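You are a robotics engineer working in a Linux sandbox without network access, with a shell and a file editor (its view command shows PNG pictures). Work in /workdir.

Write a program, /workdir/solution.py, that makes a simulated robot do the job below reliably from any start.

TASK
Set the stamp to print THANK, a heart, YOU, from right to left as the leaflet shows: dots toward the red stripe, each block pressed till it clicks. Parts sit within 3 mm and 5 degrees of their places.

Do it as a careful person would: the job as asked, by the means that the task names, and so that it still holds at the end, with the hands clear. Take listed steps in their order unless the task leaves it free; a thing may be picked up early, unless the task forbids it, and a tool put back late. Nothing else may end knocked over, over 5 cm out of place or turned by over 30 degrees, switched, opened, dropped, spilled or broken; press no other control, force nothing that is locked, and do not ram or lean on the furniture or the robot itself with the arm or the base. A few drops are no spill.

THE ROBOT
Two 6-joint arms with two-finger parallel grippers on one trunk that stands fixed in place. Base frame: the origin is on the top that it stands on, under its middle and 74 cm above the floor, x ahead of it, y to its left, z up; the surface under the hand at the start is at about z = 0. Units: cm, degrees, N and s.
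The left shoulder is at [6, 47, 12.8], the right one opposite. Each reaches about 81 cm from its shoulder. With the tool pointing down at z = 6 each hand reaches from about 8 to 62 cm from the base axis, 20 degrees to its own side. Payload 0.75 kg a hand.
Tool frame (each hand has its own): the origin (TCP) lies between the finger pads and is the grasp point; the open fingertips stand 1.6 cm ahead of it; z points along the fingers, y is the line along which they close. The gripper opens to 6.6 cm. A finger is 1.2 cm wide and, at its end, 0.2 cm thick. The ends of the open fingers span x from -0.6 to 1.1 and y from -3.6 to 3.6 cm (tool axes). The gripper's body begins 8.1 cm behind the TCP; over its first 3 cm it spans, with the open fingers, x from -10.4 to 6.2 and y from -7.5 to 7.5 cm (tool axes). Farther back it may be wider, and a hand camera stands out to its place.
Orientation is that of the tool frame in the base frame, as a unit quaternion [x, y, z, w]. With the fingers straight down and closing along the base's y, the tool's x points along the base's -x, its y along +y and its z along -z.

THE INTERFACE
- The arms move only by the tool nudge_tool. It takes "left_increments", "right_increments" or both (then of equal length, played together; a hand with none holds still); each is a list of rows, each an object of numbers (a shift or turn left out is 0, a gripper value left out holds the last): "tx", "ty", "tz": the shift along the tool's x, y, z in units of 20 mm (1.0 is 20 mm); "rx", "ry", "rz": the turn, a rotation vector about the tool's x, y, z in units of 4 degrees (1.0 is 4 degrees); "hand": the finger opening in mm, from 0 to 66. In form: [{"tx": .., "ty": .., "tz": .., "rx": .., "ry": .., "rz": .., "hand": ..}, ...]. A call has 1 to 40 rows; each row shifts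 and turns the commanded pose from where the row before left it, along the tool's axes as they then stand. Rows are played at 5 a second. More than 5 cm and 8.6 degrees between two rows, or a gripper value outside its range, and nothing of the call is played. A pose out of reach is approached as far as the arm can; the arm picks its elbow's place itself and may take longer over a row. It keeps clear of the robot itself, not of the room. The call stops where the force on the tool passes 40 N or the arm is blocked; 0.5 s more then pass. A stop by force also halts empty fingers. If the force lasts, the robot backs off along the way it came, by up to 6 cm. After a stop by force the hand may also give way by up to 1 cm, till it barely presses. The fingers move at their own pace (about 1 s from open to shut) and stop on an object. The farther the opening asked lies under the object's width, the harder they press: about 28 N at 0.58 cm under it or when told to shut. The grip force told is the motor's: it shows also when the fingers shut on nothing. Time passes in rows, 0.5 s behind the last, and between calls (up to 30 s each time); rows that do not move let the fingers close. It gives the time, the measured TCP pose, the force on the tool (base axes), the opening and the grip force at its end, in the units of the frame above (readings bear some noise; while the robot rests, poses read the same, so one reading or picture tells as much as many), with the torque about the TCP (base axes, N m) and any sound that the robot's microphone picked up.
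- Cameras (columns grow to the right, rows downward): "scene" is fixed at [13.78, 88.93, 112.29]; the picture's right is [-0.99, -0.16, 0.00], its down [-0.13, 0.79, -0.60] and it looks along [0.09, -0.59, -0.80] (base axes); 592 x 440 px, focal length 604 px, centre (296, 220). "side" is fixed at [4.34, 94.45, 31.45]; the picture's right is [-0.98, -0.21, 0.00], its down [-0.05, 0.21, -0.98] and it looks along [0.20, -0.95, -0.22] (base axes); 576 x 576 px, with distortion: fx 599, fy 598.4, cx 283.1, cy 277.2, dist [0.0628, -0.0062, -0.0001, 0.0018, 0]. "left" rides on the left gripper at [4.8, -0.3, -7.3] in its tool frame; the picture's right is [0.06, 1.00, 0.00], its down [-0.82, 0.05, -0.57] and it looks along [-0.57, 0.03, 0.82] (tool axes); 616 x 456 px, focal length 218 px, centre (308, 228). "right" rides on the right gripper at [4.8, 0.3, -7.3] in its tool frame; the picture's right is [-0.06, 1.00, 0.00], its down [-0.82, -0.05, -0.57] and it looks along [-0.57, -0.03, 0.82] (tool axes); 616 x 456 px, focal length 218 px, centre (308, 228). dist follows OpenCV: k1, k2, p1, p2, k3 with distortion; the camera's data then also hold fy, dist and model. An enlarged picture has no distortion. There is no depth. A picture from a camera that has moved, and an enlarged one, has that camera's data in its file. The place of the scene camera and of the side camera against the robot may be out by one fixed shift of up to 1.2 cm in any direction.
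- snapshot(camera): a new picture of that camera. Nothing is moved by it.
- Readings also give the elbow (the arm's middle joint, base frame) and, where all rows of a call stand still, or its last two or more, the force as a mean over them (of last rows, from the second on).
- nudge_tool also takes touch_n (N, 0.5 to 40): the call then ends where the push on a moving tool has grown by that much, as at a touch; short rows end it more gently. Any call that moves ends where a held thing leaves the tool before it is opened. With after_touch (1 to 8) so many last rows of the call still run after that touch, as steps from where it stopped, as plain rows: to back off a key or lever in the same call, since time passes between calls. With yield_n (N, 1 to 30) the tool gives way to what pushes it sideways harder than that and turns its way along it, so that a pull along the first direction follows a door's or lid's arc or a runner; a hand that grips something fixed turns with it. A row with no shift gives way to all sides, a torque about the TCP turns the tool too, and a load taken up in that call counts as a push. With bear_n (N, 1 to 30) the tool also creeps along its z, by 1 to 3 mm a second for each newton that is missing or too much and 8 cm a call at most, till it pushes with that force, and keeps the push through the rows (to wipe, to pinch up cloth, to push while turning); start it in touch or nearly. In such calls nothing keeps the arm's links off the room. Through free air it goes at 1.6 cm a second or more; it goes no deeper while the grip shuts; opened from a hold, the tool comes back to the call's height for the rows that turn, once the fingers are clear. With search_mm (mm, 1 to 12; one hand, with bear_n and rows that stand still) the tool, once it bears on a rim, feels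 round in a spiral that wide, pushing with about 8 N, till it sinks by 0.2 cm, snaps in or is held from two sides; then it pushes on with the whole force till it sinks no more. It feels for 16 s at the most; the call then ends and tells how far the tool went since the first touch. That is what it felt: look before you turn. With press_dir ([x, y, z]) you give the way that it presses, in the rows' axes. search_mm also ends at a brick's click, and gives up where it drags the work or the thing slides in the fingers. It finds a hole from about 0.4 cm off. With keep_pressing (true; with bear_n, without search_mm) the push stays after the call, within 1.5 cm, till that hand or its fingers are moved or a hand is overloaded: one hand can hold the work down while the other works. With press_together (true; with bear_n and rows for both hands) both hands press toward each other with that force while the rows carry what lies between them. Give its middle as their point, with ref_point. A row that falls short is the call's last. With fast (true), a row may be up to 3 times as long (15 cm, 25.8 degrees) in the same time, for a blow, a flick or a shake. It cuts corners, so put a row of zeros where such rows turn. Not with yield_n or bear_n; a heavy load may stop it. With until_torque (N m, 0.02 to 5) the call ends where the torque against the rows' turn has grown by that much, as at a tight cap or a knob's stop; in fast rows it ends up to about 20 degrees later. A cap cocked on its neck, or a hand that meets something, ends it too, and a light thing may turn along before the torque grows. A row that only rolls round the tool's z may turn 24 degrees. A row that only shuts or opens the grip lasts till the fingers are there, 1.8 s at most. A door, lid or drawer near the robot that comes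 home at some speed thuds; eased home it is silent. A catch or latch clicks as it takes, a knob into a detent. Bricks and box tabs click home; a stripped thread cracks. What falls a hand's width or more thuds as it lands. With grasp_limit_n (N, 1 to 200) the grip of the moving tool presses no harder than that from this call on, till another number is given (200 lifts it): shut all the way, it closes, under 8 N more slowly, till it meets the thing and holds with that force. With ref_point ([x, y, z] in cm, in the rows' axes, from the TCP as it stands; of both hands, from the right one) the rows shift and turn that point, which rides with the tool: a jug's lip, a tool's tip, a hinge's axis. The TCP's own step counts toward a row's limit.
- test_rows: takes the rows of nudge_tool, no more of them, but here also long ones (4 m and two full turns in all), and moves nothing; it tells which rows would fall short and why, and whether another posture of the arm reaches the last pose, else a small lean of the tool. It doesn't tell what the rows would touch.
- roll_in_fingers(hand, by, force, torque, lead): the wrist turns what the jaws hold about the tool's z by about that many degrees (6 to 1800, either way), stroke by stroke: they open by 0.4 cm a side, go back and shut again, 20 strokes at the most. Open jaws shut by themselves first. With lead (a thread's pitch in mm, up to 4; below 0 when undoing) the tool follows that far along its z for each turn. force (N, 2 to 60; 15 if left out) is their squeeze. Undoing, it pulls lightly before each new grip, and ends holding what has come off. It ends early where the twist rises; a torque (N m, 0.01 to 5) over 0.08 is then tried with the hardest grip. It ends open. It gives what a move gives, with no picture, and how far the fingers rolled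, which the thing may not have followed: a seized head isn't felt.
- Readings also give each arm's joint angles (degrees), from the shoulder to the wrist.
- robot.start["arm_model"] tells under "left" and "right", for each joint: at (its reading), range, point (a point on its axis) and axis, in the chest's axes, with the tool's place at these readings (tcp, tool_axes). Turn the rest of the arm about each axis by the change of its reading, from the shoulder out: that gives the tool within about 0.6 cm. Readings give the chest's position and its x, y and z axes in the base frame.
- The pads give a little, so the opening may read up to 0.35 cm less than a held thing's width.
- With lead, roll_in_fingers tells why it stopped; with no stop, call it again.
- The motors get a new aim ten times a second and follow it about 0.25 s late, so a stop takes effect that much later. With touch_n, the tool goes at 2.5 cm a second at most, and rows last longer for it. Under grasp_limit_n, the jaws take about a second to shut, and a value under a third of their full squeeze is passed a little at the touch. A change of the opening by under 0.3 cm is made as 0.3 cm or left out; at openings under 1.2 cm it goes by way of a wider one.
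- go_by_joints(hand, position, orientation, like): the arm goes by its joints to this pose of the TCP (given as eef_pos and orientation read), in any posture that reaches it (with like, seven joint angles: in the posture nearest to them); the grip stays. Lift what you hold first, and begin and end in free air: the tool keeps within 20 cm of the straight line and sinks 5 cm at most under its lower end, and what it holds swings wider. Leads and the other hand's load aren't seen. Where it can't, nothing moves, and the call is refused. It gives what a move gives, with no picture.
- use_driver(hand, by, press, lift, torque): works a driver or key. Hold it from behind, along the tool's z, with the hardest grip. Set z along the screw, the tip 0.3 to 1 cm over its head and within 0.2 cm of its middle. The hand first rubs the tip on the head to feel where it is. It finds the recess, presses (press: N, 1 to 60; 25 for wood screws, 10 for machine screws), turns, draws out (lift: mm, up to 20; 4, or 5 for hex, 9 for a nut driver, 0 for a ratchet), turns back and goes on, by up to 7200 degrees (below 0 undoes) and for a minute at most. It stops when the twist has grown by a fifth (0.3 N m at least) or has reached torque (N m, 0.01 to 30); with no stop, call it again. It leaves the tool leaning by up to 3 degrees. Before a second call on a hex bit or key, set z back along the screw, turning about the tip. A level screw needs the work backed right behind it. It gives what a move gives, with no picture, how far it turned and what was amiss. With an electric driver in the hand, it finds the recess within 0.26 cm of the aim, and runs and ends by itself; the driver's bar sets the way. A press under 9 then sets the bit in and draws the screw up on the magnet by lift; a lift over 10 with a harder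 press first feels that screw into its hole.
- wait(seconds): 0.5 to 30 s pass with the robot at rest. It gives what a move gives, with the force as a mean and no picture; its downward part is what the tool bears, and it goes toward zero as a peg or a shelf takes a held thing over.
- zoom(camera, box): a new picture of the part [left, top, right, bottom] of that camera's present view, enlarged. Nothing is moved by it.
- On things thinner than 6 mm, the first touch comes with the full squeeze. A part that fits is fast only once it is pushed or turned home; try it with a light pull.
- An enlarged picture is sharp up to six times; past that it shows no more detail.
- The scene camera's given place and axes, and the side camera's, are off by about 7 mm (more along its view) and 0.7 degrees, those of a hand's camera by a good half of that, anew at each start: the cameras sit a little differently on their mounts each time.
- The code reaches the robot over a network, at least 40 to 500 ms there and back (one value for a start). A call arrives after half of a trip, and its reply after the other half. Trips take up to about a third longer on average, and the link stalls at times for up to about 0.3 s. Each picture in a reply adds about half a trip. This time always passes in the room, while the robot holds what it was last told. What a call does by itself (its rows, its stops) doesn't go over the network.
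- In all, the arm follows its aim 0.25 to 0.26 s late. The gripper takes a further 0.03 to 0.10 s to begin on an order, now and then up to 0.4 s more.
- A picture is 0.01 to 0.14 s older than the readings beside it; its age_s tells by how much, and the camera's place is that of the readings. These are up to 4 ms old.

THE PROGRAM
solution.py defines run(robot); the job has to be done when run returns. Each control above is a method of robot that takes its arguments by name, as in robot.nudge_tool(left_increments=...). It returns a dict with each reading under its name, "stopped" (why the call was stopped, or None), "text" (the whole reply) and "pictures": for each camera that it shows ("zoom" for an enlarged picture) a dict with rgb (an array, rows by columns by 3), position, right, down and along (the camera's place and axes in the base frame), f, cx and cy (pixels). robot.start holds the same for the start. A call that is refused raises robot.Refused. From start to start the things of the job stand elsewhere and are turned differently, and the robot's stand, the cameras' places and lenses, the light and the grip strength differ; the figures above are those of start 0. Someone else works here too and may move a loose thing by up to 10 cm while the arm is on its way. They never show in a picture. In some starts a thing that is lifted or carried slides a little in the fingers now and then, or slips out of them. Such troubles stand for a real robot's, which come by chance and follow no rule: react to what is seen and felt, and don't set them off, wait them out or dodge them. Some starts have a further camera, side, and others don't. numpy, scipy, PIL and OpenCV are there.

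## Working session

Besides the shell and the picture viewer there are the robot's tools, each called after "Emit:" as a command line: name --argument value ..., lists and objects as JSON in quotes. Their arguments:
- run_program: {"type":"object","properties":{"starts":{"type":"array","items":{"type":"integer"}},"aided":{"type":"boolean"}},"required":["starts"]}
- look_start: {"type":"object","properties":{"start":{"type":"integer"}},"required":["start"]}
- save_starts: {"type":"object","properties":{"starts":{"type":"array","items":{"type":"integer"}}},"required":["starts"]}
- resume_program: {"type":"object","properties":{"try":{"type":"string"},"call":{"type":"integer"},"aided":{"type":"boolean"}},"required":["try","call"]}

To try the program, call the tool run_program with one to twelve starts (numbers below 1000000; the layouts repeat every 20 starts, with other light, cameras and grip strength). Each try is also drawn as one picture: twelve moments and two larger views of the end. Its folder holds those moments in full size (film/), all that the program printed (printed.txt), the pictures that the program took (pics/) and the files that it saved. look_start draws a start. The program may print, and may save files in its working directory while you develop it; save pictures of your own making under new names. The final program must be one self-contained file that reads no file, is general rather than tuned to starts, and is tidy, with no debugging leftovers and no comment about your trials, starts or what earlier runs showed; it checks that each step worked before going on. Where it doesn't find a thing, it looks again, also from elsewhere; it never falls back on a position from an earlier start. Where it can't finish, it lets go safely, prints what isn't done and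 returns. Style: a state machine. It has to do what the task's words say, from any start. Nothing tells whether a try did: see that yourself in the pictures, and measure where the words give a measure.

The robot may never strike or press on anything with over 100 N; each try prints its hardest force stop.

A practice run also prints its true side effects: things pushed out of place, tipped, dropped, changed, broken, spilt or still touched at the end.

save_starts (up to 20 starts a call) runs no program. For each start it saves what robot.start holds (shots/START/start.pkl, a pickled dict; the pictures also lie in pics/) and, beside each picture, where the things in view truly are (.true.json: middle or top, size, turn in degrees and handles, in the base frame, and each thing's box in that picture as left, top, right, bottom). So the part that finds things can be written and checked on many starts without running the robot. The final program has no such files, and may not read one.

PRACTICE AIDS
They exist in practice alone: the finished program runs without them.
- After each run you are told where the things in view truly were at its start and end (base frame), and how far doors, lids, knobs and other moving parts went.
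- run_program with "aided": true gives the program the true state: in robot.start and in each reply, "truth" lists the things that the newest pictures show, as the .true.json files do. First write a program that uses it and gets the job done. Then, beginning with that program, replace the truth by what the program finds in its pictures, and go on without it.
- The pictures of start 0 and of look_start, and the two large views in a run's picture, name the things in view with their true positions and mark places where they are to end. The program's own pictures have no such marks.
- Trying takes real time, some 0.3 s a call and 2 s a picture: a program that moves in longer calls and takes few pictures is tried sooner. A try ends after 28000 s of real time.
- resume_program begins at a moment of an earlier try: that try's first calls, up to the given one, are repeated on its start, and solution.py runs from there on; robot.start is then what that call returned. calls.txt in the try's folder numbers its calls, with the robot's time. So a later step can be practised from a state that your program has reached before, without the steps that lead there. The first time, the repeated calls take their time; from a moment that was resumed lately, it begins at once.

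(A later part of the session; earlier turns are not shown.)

```bash
cd /workdir; ls; wc -l src/*.py; cat src/50_job.py
```

```text
body.py
build.py
cal005.pkl
calls.py
devlib.py
e1.py
e2.py
e3.py
ed.py
fits005.pkl
inject.py
lg.sh
mkset.py
mont.py
moved.py
pics
runs
shots
show.py
solution.py
src
start0
steps.py
summ.sh
t1.py
t10.py
t11.py
t12.py
t13.py
t14.py
t15.py
t16.py
t17.py
t18.py
t19.py
t2.py
t20.py
t21.py
t22.py
t23.py
t24.py
t25.py
t26.py
t27.py
t28.py
t3.py
t4.out
t4.py
t5.py
t6.py
t7.py
t8.py
t9.py
v
v0.py
x1.py
x2.py
x3.py
x4.py
xlib.py
   335 src/10_core.py
   330 src/20_blocks.py
   413 src/30_arm.py
    93 src/40_plan.py
   711 src/50_job.py
    81 src/dev.py
  1963 total


# ---------------------------------------------------------------- the job

class Block:
    """What is known of a loose block."""

    def __init__(self, frame):
        self.pose = frame
        self.letter = None
        self.end_known = False  # whether the pose's z is known to point out of the letter
        self.examined = False
        self.handled = 0  # how often it was reached for while unread

    @property
    def at(self):
        return self.pose[:3, 3]


class Job:
    """The state machine: each state is a method that does one step and returns the next state."""

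    def __init__(self, robot):
        self.robot = robot
        self.arms = [Arm(robot, side) for side in SHOULDERS]
        self.arm = None  # the arm at work; the other is parked
        self.holder = self.board = None
        self.blocks = []
        self.home = 0  # how many blocks are in their pockets
        self.block = self.grasp = self.goal = None
        self.last_seen = None  # where the block that is due went missing
        self.used_places = []  # where it has been put down so far
        self.empty_spots = []  # where a wide picture seemed to show a block and a close one showed none
        self.aside = np.zeros(3)  # how far beside its pocket's middle the block is aimed, after a miss
        self.surveys = 0
        self.steps = self.setbacks = self.searches = self.misses = 0  # counted for the block that is due
        self.trouble, self.faults = None, []  # the last setback, and what stays amiss
        self.chance = np.random.default_rng(0)

    # ------------------------------------------------------------ what is where

    def seat(self, index):
        return seat_pose(self.holder, index)

    def set_boxes(self):
        return seated_boxes(self.holder, self.home)

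    def obstacles(self, without=None):
        if self.board is None:
            return Obstacles([(shift(30, 0, 2), np.array([40, 60, 2.0]))])
        loose = [block_box(block.pose) for block in self.blocks if block is not without]
        return Obstacles([holder_box(self.holder)] + self.set_boxes() + loose, self.board)

    def floor(self, points):
        """The height of what a block at these points would rest on."""
        def over(frame, half):
            return (np.abs(carry(inverse(frame), points)[..., :2]) < half[:2]).all(-1)
        return np.where(over(self.holder, HOLDER), HOLDER_TOP, BOARD_TOP * over(*self.board))

    def screens(self, without=None):
        """The boxes that may hide a block's edges."""
        return self.obstacles(without).boxes + [(shift(z=-0.3) @ self.board[0], self.board[1])]

    def nearest_arm(self, point):
        return min(self.arms, key=lambda arm: norm(SHOULDERS[arm.side] - point))

    def note_blocks(self, view, near=None, radius=9, least=0.0):
        """Adds the blocks that a wide picture shows and that weren't known. Tells whether there were any."""
        fixed, count = Obstacles(self.set_boxes(), self.board), len(self.blocks)
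        frame, half = self.board

        def region(points):
            wanted = box_distance(points, frame, half) < 22 if near is None else norm(points - near) < radius
            return wanted & (fixed.things(points + Z) > 0.3) & (points[:, 0] > -8)

        for score, found in spot_blocks(view, region, self.floor):
            at = found[:3, 3]
            known = any(norm(at - block.at) < 1.8 for block in self.blocks) or any(norm(at - spot) < 2.5 for spot in self.empty_spots)
            if score > least and not known and fixed.things(at[None])[0] > 0.6:
                self.blocks.append(Block(found))
                dbg('new block', score, found[:3, 3])
        return len(self.blocks) > count

    def forget_twins(self, block):
        """Drops other entries that lie too near to be another block."""
        self.blocks = [other for other in self.blocks if other is block or norm(other.at - block.at) > 1.5]

    # ------------------------------------------------------------ moving about

    def park(self, arm):
        resting = pointing_down(SHOULDERS[arm.side] * (1, 0.9, 0) + (26, 0, 24), np.pi)
        if not arm.travel(resting, self.obstacles(), WIDE_OPEN):
            raise Setback(f"the {arm.side} arm has no way back to its rest")

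    def use(self, arm):
        if self.arm not in (None, arm):
            self.park(self.arm)
        self.arm = arm

    def go(self, tool, *onward):
        """Takes the working hand to a pose, wide open unless it holds the block. Tells whether it could."""
        if self.arm.held is None:
            return self.arm.travel(tool, self.obstacles(), WIDE_OPEN, onward)
        return self.arm.travel(tool, self.obstacles(self.block), None, onward)

    def overlook(self, x, y, yaw, stray):
        """A wide picture from above, from about this place, or None."""
        arm = self.arm
        for stray in (stray, 4, 6, 9):
            offset = self.chance.uniform(-stray, stray, 3)
            tool = pointing_down((x + offset[0], y + offset[1], 23), yaw + 8 * offset[2] * DEG) @ pose(turn(12 * DEG * Y))
            if arm.reaches(tool) and min(self.obstacles().room(arm.side, tool, arm.balls())) > 2 and self.go(tool):
                return arm.look()
        return None

    # ------------------------------------------------------------ states: getting to know the scene

    def prepare(self):
        """Parks the arms and finds how each camera sits on its hand."""
        for arm in self.arms:
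            self.park(arm)
            for yaw in (0, 40, -40):
                if arm.travel(arm.tool @ pose(turn(yaw * DEG * Z)), self.obstacles()) and arm.calibrate_mount():
                    break
        return self.seek_holder

    def seek_holder(self):
        picture = self.robot.snapshot(camera="scene")["pictures"]["scene"]
        fit = find_holder(View(picture, camera_pose(picture)), self.home)
        for arm, (x, y), yaw in product(self.arms, ((20, 0.3), (32, 0.4)), (np.pi, 0.5, -0.5)):
            if fit is None:
                self.use(arm)
                if self.go(pointing_down((x, y * SHOULDERS[arm.side][1], 24), yaw)):
                    fit = find_holder(arm.look(), self.home)
        if fit is None:
            raise HolderLost("the holder isn't in sight")
        self.holder = level(fit.pose)
        return self.survey if self.board else self.calibrate

    def calibrate(self):
        """Looks at the holder from many sides, and finds from that how far the joints' readings are out."""
        sightings = []
        for arm in self.arms:
            self.use(arm)
            browns = []
            for tool in calibration_poses(arm, self.holder, self.obstacles()):
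                if not self.go(tool):
                    continue
                view, own = arm.look(), len(browns)
                fit = find_holder(view, self.home, self.holder)
                if fit is None:
                    continue
                if own >= 3 and (gap(fit.pose, self.holder)[0] > 2 or gap(fit.pose, self.holder)[1] > 6 * DEG):
                    self.holder = level(fit.pose)
                    return self.calibrate
                sightings.append(sighting(arm, view, fit))
                browns.append(brownness(view, fit.pose))
                self.holder = calibrate_joints(self.arms, sightings, self.holder)
            if len(browns) < 4:
                raise Setback(f"the {arm.side} camera saw the holder too seldom")
            arm.brown = np.median(browns)
        dbg('calibrated', [arm.offsets / DEG for arm in self.arms], self.holder[:3, 3], turn_of(self.holder) / DEG, [round(arm.brown, 2) for arm in self.arms])
        return self.survey

    def survey(self):
        """Looks over the whole table from above, from new places each time."""
        views = []
        for arm in sorted(self.arms, key=lambda arm: arm is not self.arm):
            self.use(arm)
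            outward = np.sign(SHOULDERS[arm.side][1])
            for x, y, yaw in ((22, 14, 180), (36, 18, 180), (36, 38, 180), (27, 27, 110), (14, 18, 180), (20, 20, 20)):
                views.append(self.overlook(x, outward * y, outward * yaw * DEG, 2 * min(self.surveys, 2)))
        views = [view for view in views if view is not None]
        self.surveys += 1
        self.board = self.board or find_board(views, self.holder)
        if self.board is None:
            raise Setback("the board isn't in sight")
        for least, view in product((0.7, 0.55, 0.42 if self.searches < 3 else 0.0), views):
            self.note_blocks(view, least=least)
        return self.choose

    def search(self):
        """Looks for the block that is due: round the place where it was last, and then everywhere."""
        self.searches += 1
        self.empty_spots = []
        if self.searches > 8:
            self.trouble = Setback("not all of the blocks were found")
            return self.give_up
        for block in self.blocks:
            block.examined &= block.letter is not None and self.searches % 4 != 0
        if self.last_seen is None or self.searches % 2 == 0:
            return self.survey
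        self.use(self.nearest_arm(self.last_seen))
        toward = self.last_seen - SHOULDERS[self.arm.side]
        views = []
        for yaw in np.arctan2(toward[1], toward[0]) + np.array([90, 180, 270]) * DEG:
            short = np.clip(norm(toward[:2]) - 44, 0, 20) * unit(toward[:2])
            views.append(self.overlook(*self.last_seen[:2] - short, yaw, min(self.searches - 1, 4)))
        for least, view in product((0.7, 0.55, 0.42), filter(None, views)):
            self.note_blocks(view, self.last_seen, 16, least)
        return self.choose

    def choose(self):
        """Picks what to do next: read a block, move the one that is due, turn an unread one, or search."""
        if self.home == len(MESSAGE):
            return self.finish
        new = [block for block in self.blocks if not block.examined]
        due = [block for block in self.blocks if block.letter == MESSAGE[self.home]]
        unread = [block for block in self.blocks if not (block.letter or stands(block.pose) and block.end_known)
                  and block.handled < 2 + self.searches]
        if new:
            self.block = min(new, key=lambda block: norm(block.at - self.arm.tool[:3, 3])
                             + 100 * (self.nearest_arm(block.at) is not self.arm))
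            return self.examine
        missing = set(MESSAGE[self.home:]) - {block.letter for block in self.blocks}
        if (due or unread) and (len(missing) <= len(unread) or self.searches >= 2):
            self.block = (due or sorted(unread, key=lambda block: block.handled))[0]
            self.block.handled += not due
            self.last_seen = self.block.at if due else self.last_seen
            return self.plan
        return self.search

    def sides_to_see(self, block, tried):
        """Directions from which the letter may show, the likeliest first, without those tried."""
        end = block.pose[:3, 2]
        if abs(end[2]) > 0.7:
            toward = SHOULDERS[self.nearest_arm(block.at).side] - block.at
            sides = [looking_from(np.arctan2(toward[1], toward[0]) + azimuth * DEG, 62) for azimuth in (0, 60, -60, 120, -120, 180)]
        else:
            ends = np.arctan2(end[1], end[0]) + np.pi * np.arange(1 if block.end_known else 2)
            sides = [looking_from(way + azimuth * DEG, elevation)
                     for elevation, azimuth, way in product((42, 52, 32, 62), (18, -18, 0, 38, -38), ends)]
        return [side for side in sides if all(side @ other < np.cos(15 * DEG) for other in tried)]

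    def look_closely(self, block, tried):
        """An enlarged picture of the block from a side not tried yet, or None."""
        for arm in sorted(self.arms, key=lambda arm: arm is not self.nearest_arm(block.at)):
            for side, tool in viewpoints(arm, block.at + 0.3 * Z, self.sides_to_see(block, tried), self.obstacles(block)):
                self.use(arm)
                if self.go(tool):
                    tried.append(side)
                    return arm.look(block.at, 9)
        return None

    def update(self, block, view):
        """Takes the block's pose, and its letter if that shows, from a close picture. Tells whether it is there."""
        self.forget_twins(block)
        seats = [self.seat(index) for index in range(self.home, len(MESSAGE))]
        expected = [block.pose] + [shift(z=0.1) @ seat for seat in seats if gap(seat, block.pose)[0] < 2.5]
        frame = locate_block(view, block.at, self.floor, self.screens(block), expected)
        taken = self.set_boxes() + [block_box(other.pose) for other in self.blocks if other is not block and other.letter]
        if frame is None or overlaps(frame, taken):
            dbg('   view', view.n, 'nothing at', block.at)
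            return False
        frame, reading = like(frame, block.pose), read_block(view, frame)
        if gap(frame, block.pose)[1] > 35 * DEG:
            block.letter, block.end_known = None, False
        block.pose = frame
        if reading is not None and (reading.letter or reading.pose[:3, 2] @ frame[:3, 2] < 0):
            block.pose, block.letter = reading.pose, reading.letter
        block.end_known |= reading is not None
        self.forget_twins(block)
        for other in self.blocks:
            if other is not block and other.letter and other.letter == block.letter:
                other.letter, other.examined = None, False
        dbg('   view', view.n, block.letter, block.at, block.pose[:3, 2], 'tilt %.0f' % (tilt_of(block.pose) / DEG), reading and reading.letter)
        return True

    def examine(self):
        """Looks at a block from several sides till its letter is read; forgets it if it isn't there."""
        block, tried, hits, misses = self.block, [], 0, 0
        while len(tried) < 6 and misses < 2 + hits:
            view = self.look_closely(block, tried)
            if view is None:
                break
            if not self.update(block, view):
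                misses += 1
            elif block.letter:
                misses = 0
                break
            else:
                hits += 1
        block.examined = True
        if misses > hits or not (hits or block.letter):
            self.blocks.remove(block)
            self.empty_spots.append(block.at)
            self.last_seen = block.at if block.letter else self.last_seen
< truncated lines 357-479 >
...s as it should be")
        dbg('   held', view.n, held[:3, 3], 'moved', (held - arm.held)[:3, 3], turn_of(held @ inverse(arm.held)) / DEG)
        arm.held = held

    def fits_pocket(self):
        return self.block.letter == MESSAGE[self.home] and self.pocket_cost(self.arm, self.arm.held) < np.inf

    def fits_goal(self):
        arm, tool, obstacles = self.arm, self.goal @ inverse(self.arm.held), self.obstacles(self.block)
        floor, things = obstacles.room(arm.side, tool, hand_balls(self.grasp.span + 1.4))
        return floor > -0.15 and things > 0.2 and obstacles.things(self.goal[None, :3, 3])[0] > 2 and arm.reaches(tool)

    def carry_on(self):
        """Decides from how the block sits in the fingers where it goes."""
        self.check_hold()
        if self.goal is None and self.fits_pocket() and self.misses < 4:
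            return self.line_up if self.misses == 1 else self.check_holder
        self.misses = 0
        if self.goal is None or not self.fits_goal():
            grasp = self.grasp._replace(held=self.arm.held)
            ways = product((True, False), [UPRIGHT] * self.block.end_known + [LYING, ANY_STANCE])
            place = next(filter(None, (self.place_for(grasp, stances, onward) for onward, stances in ways)), None)
            if place is None:
                return self.let_go
            self.goal = place[1]
        return self.put_down

    def put_down(self):
        """Carries the block to its goal on the board and lets go of it."""
        arm, block = self.arm, self.block
        if not self.go(shift(z=LIFT) @ self.goal @ inverse(arm.held), self.goal @ inverse(arm.held)):
            self.goal = None
            return self.carry_on
        self.note_blocks(arm.look(), self.goal[:3, 3], 6, least=0.45)
        before = arm.held
        self.check_hold()
        if not self.fits_goal() or gap(arm.held, before)[0] > 0.8:
            return self.carry_on
        tool = self.goal @ inverse(arm.held)
        self.used_places.append(self.goal)
        arm.follow(straight(arm.tool, shift(z=1.0) @ tool, 0.8))
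        if arm.creep(tool, 0.3) > 0.7:
            self.goal = None
            raise Setback("the block met something on its way down")
        dbg('   down', (arm.tool - tool)[:3, 3], arm.force)
        block.pose, arm.held = self.goal, None
        arm.grip(self.grasp.span + 1.4)
        arm.follow(straight(arm.tool, arm.tool @ shift(z=-APPROACH), 0.7))
        arm.grip(WIDE_OPEN)
        block.examined = self.update(block, arm.look(block.at, 9))
        return self.choose

    # ------------------------------------------------------------ states: setting a block

    def over_pocket(self, height):
        """The tool pose that holds the block's foot so high over the rim of its pocket."""
        return pocket_pose(self.holder, self.home) @ shift(*self.aside + (height + BLOCK[2]) * Z) @ inverse(self.arm.held)

    def foot(self):
        """Where the held block's foot is, from the middle of its pocket's mouth."""
        return carry(inverse(pocket_pose(self.holder, self.home)) @ self.arm.tool @ self.arm.held, -BLOCK[2] * Z)

    def in_pocket(self, frame):
        distance, angle = gap(frame, shift(z=0.2) @ self.seat(self.home))
        return distance < 0.6 and angle < 10 * DEG

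    def sight_holder(self):
        """Takes the holder's exact pose from close by; tells how far the pocket that is due has moved."""
        view = self.arm.look()
        fit = fit_holder(view, level(self.holder), self.home, (12, 8, 5, 3, 2), trust=(0.5 * DEG, 1.5 * DEG, 0.5))
        dbg('   holder', view.n, fit.pose[:3, 3], turn_of(fit.pose) / DEG, fit.share, fit.count)
        if fit.share < 0.7 or fit.count < 60:
            raise HolderLost("the holder isn't where it was")
        moved = gap(pocket_pose(fit.pose, self.home), pocket_pose(self.holder, self.home))[0]
        self.holder = fit.pose
        return moved

    def view_holder(self):
        """The holder's pose from a look at all of it, ends included, so that no pocket is taken for its neighbour."""
        arm, pocket = self.arm, pocket_pose(self.holder, self.home)
        toward = unit(self.holder[:3, 3] - pocket[:3, 3]) * min(gap(self.holder, pocket)[0], 4)
        tools = [shift(*toward) @ pocket @ pointing_down(height * Z, yaw * DEG)
                 for height, yaw in product((9.8, 12.3), (72, -72, 108, -108))]
        for tool in sorted(tools, key=lambda tool: ease(arm, tool) + 0.2 * tool[2, 3])[:5]:
            fit = find_holder(arm.look(), self.home, self.holder) if self.go(tool) else None
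            if fit is not None:
                dbg('   overview', fit.pose[:3, 3], turn_of(fit.pose) / DEG, fit.share, fit.count)
                return fit.pose
        raise HolderLost("the holder isn't where it was")

    def check_holder(self):
        seen = level(self.view_holder())
        distance, angle = gap(seen, level(self.holder))
        if distance > 0.6 or angle > 2 * DEG:
            self.holder = seen
        return self.line_up if self.fits_pocket() else self.carry_on

    def line_up(self):
        """Brings the block over its pocket, clear of its neighbour's top."""
        if not self.go(self.over_pocket(3.6), self.over_pocket(-POCKET_DEPTH)):
            self.misses += 2
            raise Setback("there is no clear way to the pocket")
        moved, before = self.sight_holder(), self.arm.held
        self.check_hold()
        if not self.fits_pocket():
            return self.carry_on
        return self.line_up if moved + gap(self.arm.held, before)[0] > 1 else self.enter

    def enter(self):
        """Lowers the block into its pocket in short steps, each corrected by the one before."""
        arm = self.arm
        arm.clicked = False
        arm.follow([self.over_pocket(3.2)])
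        arm.follow([self.over_pocket(2.8)])
        free = arm.force[2]
        for height in np.arange(2.45, -0.4, -0.35):
            arm.follow([self.over_pocket(height)], learn=0.45 * (height > 0.1))
            dbg('      step', height, 10 * self.foot(), arm.force)
            if height > 0.1 and arm.force[2] > free + 6:
                break
            if abs(height - 1.05) < 0.01:
                moved, before = self.sight_holder(), arm.held
                self.check_hold()
                if moved > 0.3 or gap(arm.held, before)[0] > 0.25:
                    break
        else:
            for depth in (0.55, 0.65):
                if self.foot()[2] > -0.25:
                    arm.follow([self.over_pocket(-depth)], learn=0)
                    dbg('      step', -depth, 10 * self.foot(), arm.force)
            if self.foot()[2] <= -0.25:
                return self.press
        dbg('   MISS', 10 * self.foot())
        self.misses += 1
        if self.foot()[2] < 0.4:
            self.aside = (self.chance.normal(0, 0.02, 3) - 0.05 * unit(self.foot() * (X + Y))) * (X + Y)
        arm.relax()
        arm.rise(3.6 - self.foot()[2])
        return self.carry_on

    def push(self, touching, depths, hardest):
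        """Pushes straight down from this tool pose, step by step, till a click or too much force."""
        arm, aside = self.arm, np.zeros(3)
        for depth in depths:
            arm.follow([shift(*aside - depth * Z) @ touching], learn=0)
            aside -= 0.5 * (arm.tool - touching)[:3, 3] * (X + Y)
            dbg('      press', depth, 10 * (arm.tool - touching)[:3, 3], arm.force, arm.clicked)
            if arm.clicked or norm(arm.force) > hardest or carry(inverse(self.holder) @ arm.tool, FINGERTIP * Z)[2] < 0.2:
                break
        arm.relax()

    def press(self):
        """Pushes the block home till it clicks, and lets go of it."""
        arm = self.arm
        self.push(self.over_pocket(0), np.arange(0.85, 4, 0.25), 29)
        self.block.pose, arm.held = self.seat(self.home), None
        arm.grip(self.grasp.span + 1.4)
        arm.rise(APPROACH + 0.5)
        arm.grip(WIDE_OPEN)
        self.misses = 0
        return self.inspect

    def inspect(self):
        """Looks whether the block is home; one that stands in its pocket but hasn't clicked is pressed again."""
        arm, block = self.arm, self.block
        if not arm.clicked:
            self.holder = self.view_holder()
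            if not self.shows_letter(arm.look(block.at + Z, 7), self.home):
                raise Setback("the block isn't in its pocket")
            if self.misses < 3:
                return self.tamp
            self.faults.append(f"no click was heard from the {block.letter} block")
        dbg('SET', block.letter)
        self.home += 1
        self.blocks = [other for other in self.blocks if other is not block and not overlaps(other.pose, self.set_boxes())]
        self.block = self.last_seen = self.trouble = None
        self.used_places, self.aside = [], np.zeros(3)
        self.steps = self.setbacks = self.searches = self.misses = 0
        for arm in self.arms:
            arm.barred = []
        return self.choose

    def tamp(self):
        """Presses on the block in its pocket with the shut fingertips."""
        def tips_at(height):
            return self.seat(self.home) @ shift(z=BLOCK[2] + RELIEF + height) @ hand

        self.misses += 1
        hands = [pose(turn(np.pi * axis)) @ shift(-0.35, 0, -FINGERTIP) for axis in (X, Y)]
        arm, hand = min(product(self.arms, hands), key=lambda way: ease(way[0], self.seat(self.home) @ shift(z=3) @ way[1]))
        self.use(arm)
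        if not self.go(tips_at(4)):
            raise Setback("there is no clear way to the pocket")
        if self.sight_holder() > 1:
            return self.tamp
        arm.grip(0)
        arm.clicked = False
        for height in np.arange(3.4, 0.5, -0.4):
            arm.follow([tips_at(height)], learn=0.5)
        self.push(tips_at(0), np.arange(-0.2, 3.5, 0.25), 33)
        arm.rise(3)
        arm.grip(WIDE_OPEN)
        return self.inspect

    # ------------------------------------------------------------ states: setbacks and the end

    def recover(self):
        """Frees the hand after a setback, and goes on from what it holds."""
        arm, block = self.arm, self.block
        if arm is None or self.board is None:
            return self.prepare
        arm.relax()
        if arm.held is not None and arm.width < 1.4:
            self.lose_block()
        if min(self.obstacles(block if arm.held is not None else None).room(arm.side, arm.tool, arm.balls())) < 2.5:
            arm.rise(3.5)
        if arm.held is None:
            if block is not None:
                block.examined = False
            return self.seek_holder if isinstance(self.trouble, HolderLost) else self.choose
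        if isinstance(self.trouble, HolderLost) or isinstance(self.trouble, BadHold) and self.setbacks % 2 == 0:
            return self.let_go
        return self.carry_on

    def lose_block(self):
        """Notes that the block has left the fingers, and is somewhere under them."""
        at = carry(self.arm.tool, self.arm.held[:3, 3])
        at[2] = self.floor(at[None])[0] + BLOCK[1]
        self.blocks.remove(self.block)
        self.block, self.last_seen, self.arm.held, self.searches = Block(shift(*at)), at, None, 0
        self.blocks.append(self.block)

    def let_go(self):
        """Lowers a block that can't be placed exactly over a free spot, and opens the fingers."""
        arm, obstacles = self.arm, self.obstacles(self.block)
        spots, room = free_spots(self.board, obstacles)
        reach = norm((spots - SHOULDERS[arm.side])[:, :2])
        for spot in spots[np.argsort(6 * np.exp(-room / 4) + 0.1 * np.abs(reach - 38))[:10]]:
            toward = spot - SHOULDERS[arm.side]
            tool = pointing_down(spot + (FINGERTIP + 2.3) * Z, np.arctan2(toward[1], toward[0]) + np.pi)
            if self.go(shift(z=LIFT) @ tool):
                arm.follow(straight(arm.tool, tool, 0.5))
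                self.lose_block()
                arm.grip(WIDE_OPEN)
                arm.rise(APPROACH)
                return self.seek_holder if isinstance(self.trouble, HolderLost) else self.choose
        raise Setback("there is no free spot for the block")

    def finish(self):
        """Reads the finished line from above, parks the arms, and tells what is amiss."""
        unseen = set(range(self.home))
        for yaw, middle in product((0, 180, 90, -90), (7, 4, 1)):
            group, seat = unseen & {middle - 1, middle, middle + 1}, self.seat(middle)
            tool = seat @ pointing_down(8 * Z, yaw * DEG) @ shift(x=-2.5)
            arm = min(self.arms, key=lambda arm: ease(arm, tool) - 0.5 * (arm is self.arm))
            if group and arm.reaches(tool):
                self.use(arm)
                fit = find_holder(arm.look(), self.home, self.holder) if self.go(tool) else None
                if fit is not None:
                    self.holder, view = fit.pose, arm.look(seat[:3, 3] + Z, 9)
                    unseen -= {index for index in group if self.shows_letter(view, index)}
        self.faults += [f"the {MESSAGE[index]} block couldn't be made out in its pocket" for index in sorted(unseen)]
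        self.park(self.arm)
        return None

    def shows_letter(self, view, index):
        """Whether the right letter stands in this pocket, the right way round."""
        seat = self.seat(index)
        others = [box for other, box in enumerate(self.set_boxes()) if other != index]
        frame = fit_block(view, seat, others + [holder_box(self.holder)], trust=(1 * DEG, 1 * DEG, 0.15)).pose
        reading = read_block(view, frame)
        dbg('   final', view.n, index, reading and reading.letter, 10 * (inverse(seat) @ frame)[:3, 3])
        distance, angle = gap(frame if reading is None else reading.pose, seat)
        return reading is not None and reading.letter == MESSAGE[index] and distance < 0.3 and angle < 5 * DEG

    def give_up(self):
        """Puts down what is held and takes the hand clear."""
        try:
            if self.arm is not None and self.arm.held is not None:
                self.let_go()
            if self.arm is not None:
                self.park(self.arm)
        except (Setback, self.robot.Refused) as setback:
            self.faults.append(str(setback))
        return None

    def work(self, state):
        while state is not None:
            self.steps += 1
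            try:
                state = state() if self.steps < 150 and self.setbacks < 16 else self.give_up()
            except (Setback, self.robot.Refused) as setback:
                self.trouble, state = setback, self.recover
                self.setbacks += 1
        if self.home < len(MESSAGE):
            self.faults.append(f"not set: {', '.join(MESSAGE[self.home:])} ({self.trouble or 'it took too many steps'})")
        print("Not done: " + "; ".join(self.faults) if self.faults else "All nine blocks are set, and each has clicked.")


def run(robot):
    job = Job(robot)
    job.work(job.prepare)
```

```bash
cd /workdir; sed -n 272,402p src/50_job.py
```

```text
        while len(tried) < 6 and misses < 2 + hits:
            view = self.look_closely(block, tried)
            if view is None:
                break
            if not self.update(block, view):
                misses += 1
            elif block.letter:
                misses = 0
                break
            else:
                hits += 1
        block.examined = True
        if misses > hits or not (hits or block.letter):
            self.blocks.remove(block)
            self.empty_spots.append(block.at)
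            self.last_seen = block.at if block.letter else self.last_seen
        return self.choose

    # ------------------------------------------------------------ states: moving a block

    def pocket_cost(self, arm, held):
        """A cost for putting a block that is held so into the pocket that is due; infinite if it can't be done."""
        seat = self.seat(self.home)
        tool = seat @ inverse(held)
        upright = -held[2, 2] > np.cos(13 * DEG) and abs(held[1, 1]) > 0.98
        if not (upright and 1.4 < held[2, 3] < 2.45 and abs(held[0, 3] - GRIP_X) < 0.4) \
                or norm((tool[:3, 3] - SHOULDERS[arm.side])[:2]) > 54:
            return np.inf
        hidden = tool[:3, 0] @ seat[:3, 0] > 0  # the blocks that are set would hide the pocket
        return hidden + 2 * max(ease(arm, tool), ease(arm, shift(z=4) @ tool))

    def pocket_grasps(self, frame):
        """The ways to take a standing block with which it can go straight into its pocket."""
        found = [grasp._replace(cost=grasp.cost + self.pocket_cost(arm, grasp.held)) for arm in self.arms
                 for grasp in grasps(arm, frame, self.obstacles(self.block), (0,), GRIP_DEPTHS[1], closings=(1,))]
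        return [grasp for grasp in found if grasp.cost < np.inf]

    def leads_on(self, frame):
        """Whether a block put down in this pose could be taken a step further."""
        if stands(frame):
            return min((grasp.cost for grasp in self.pocket_grasps(frame)), default=np.inf) < 4
        return any(grasp.cost < 2.5 and grasp.held[2, 2] < 0 for arm in self.arms
                   for grasp in grasps(arm, frame, self.obstacles(self.block), (45, -45), GRIP_DEPTHS[0], closings=(1,)))

    def place_for(self, grasp, stances, onward=True):
        """The best (cost, pose) in which to put the block down, or None."""
        obstacles, pocket = self.obstacles(self.block), self.seat(self.home)[:3, 3]
        spots, room = free_spots(self.board, obstacles)
        reaches = [norm((spots - SHOULDERS[arm.side])[:, :2]) for arm in (grasp.arm, self.nearest_arm(pocket))]
        costs = 3 * np.exp(-room / 2.5) + 0.01 * norm(spots - self.block.at) + self.chance.uniform(0, 0.2, len(spots))
        costs += sum(norm(spots - used[:3, 3]) < 4 for used in self.used_places)
        costs += sum(0.15 * np.maximum(np.abs(reach - 39) - 10, 0) for reach in reaches)
        places = resting_places(grasp, stances, spots[np.argsort(costs)[:25]], obstacles)
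        return min(islice((place for place in places if not onward or self.leads_on(place[1])), 6),
                   key=lambda place: place[0], default=None)

    def ranked(self, options):
        """Grasps by their cost, shuffled the more the longer the block has given trouble."""
        spread = 0.1 + min(0.3 * self.setbacks + 0.02 * max(self.steps - 40, 0), 1.5)
        return sorted(options, key=lambda grasp: grasp.cost + self.chance.uniform(0, spread))

    def plan(self):
        """Finds the next move of the block: into its pocket, else upright, else lying in a better place."""
        block, frame = self.block, self.block.pose
        due = block.letter == MESSAGE[self.home]
        if due and self.in_pocket(frame):
            return self.tamp
        if due and stands(frame) and tilt_of(frame) < 8 * DEG:
            for self.grasp in self.ranked(self.pocket_grasps(frame)):
                self.goal = None
                return self.pick
        options = [(UPRIGHT, LEVEL_LEANS)] if stands(frame) else [(UPRIGHT, TURNING_LEANS)] * block.end_known
        options += [(LYING, LEVEL_LEANS), (LYING, TURNING_LEANS), (ANY_STANCE, LEVEL_LEANS + TURNING_LEANS)]
        for depth, (stances, leans) in product(GRIP_DEPTHS, options):
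            ways = self.ranked([grasp for arm in self.arms for grasp in grasps(arm, frame, self.obstacles(block), leans, depth)])
            places = ((grasp, self.place_for(grasp, stances, onward=stances is not ANY_STANCE)) for grasp in ways)
            moves = list(islice(((grasp, place) for grasp, place in places if place), 3))
            if moves:
                self.grasp, (_, self.goal) = min(moves, key=lambda move: move[0].cost + move[1][0])
                return self.pick
        for arm in self.arms:
            arm.barred = []
        in_the_way = [other for other in self.blocks if other.letter in MESSAGE and 0 < norm(other.at - block.at) < 5]
        if due and in_the_way:
            self.block = min(in_the_way, key=lambda other: norm(other.at - block.at))
            return self.plan
        raise Setback("no way to take the block was found")

    def pick(self):
        """Closes in on the block by sight, takes it and lifts it."""
        def clear():
            floor, things = self.obstacles(block).room(arm.side, block.pose @ inverse(held), hand_balls(opening))
            return floor > -0.45 and things > 0.1

        block, (arm, held, span, opening, _) = self.block, self.grasp
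        planned, letter = block.pose, block.letter
        dbg('pick', letter, arm.side, 'lean %.0f' % (np.arccos(-(planned @ inverse(held))[2, 2]) / DEG), span, opening, self.grasp.cost, 'goal', None if self.goal is None else self.goal[:3, 3])
        self.use(arm)
        if not self.go(planned @ inverse(held) @ shift(z=-APPROACH), planned @ inverse(held)):
            dbg('   no way')
            return self.plan
        if not self.update(block, arm.look(block.at, 9)):
            arm.barred.append(planned @ inverse(held))
            block.examined = False
            return self.choose
        crowded = self.note_blocks(arm.look(), block.at, least=0.55)
        moved, turned = gap(block.pose, planned)
        if crowded or block.letter != letter or moved > 1 or turned > 10 * DEG or not clear():
            dbg('   replan', crowded, moved, turned / DEG, clear())
            return self.choose
        tool = block.pose @ inverse(held)
        arm.follow(straight(arm.tool, tool @ shift(z=-2.4), 1.0), opening)
        frame = track_block(arm.look(block.at, 7), block.pose, self.screens(block))
        block.examined = frame is not None and gap(frame, block.pose)[0] < 0.8
        dbg('   near', None if frame is None else ((frame - block.pose)[:3, 3], round(gap(frame, block.pose)[1] / DEG)))
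        block.pose = frame if block.examined else block.pose
        if not block.examined or not clear():
            arm.follow([tool @ shift(z=-APPROACH)])
            return self.choose
        tool = block.pose @ inverse(held)
        if arm.creep(tool, 0.5) < 0.5:
            arm.grip(0)
        dbg('   at', (inverse(tool) @ arm.tool)[:3, 3], 'gripped', arm.width)
        if not span - 0.5 < arm.width < span + 0.25:
            arm.barred.append(tool)
            arm.grip(opening)
            arm.follow(straight(arm.tool, tool @ shift(z=-APPROACH), 1.0))
            raise Setback("the fingers didn't close on the block")
        arm.held = inverse(arm.tool) @ block.pose
        arm.follow(straight(arm.tool, shift(z=LIFT) @ tool, 0.8))
        return self.carry_on
```

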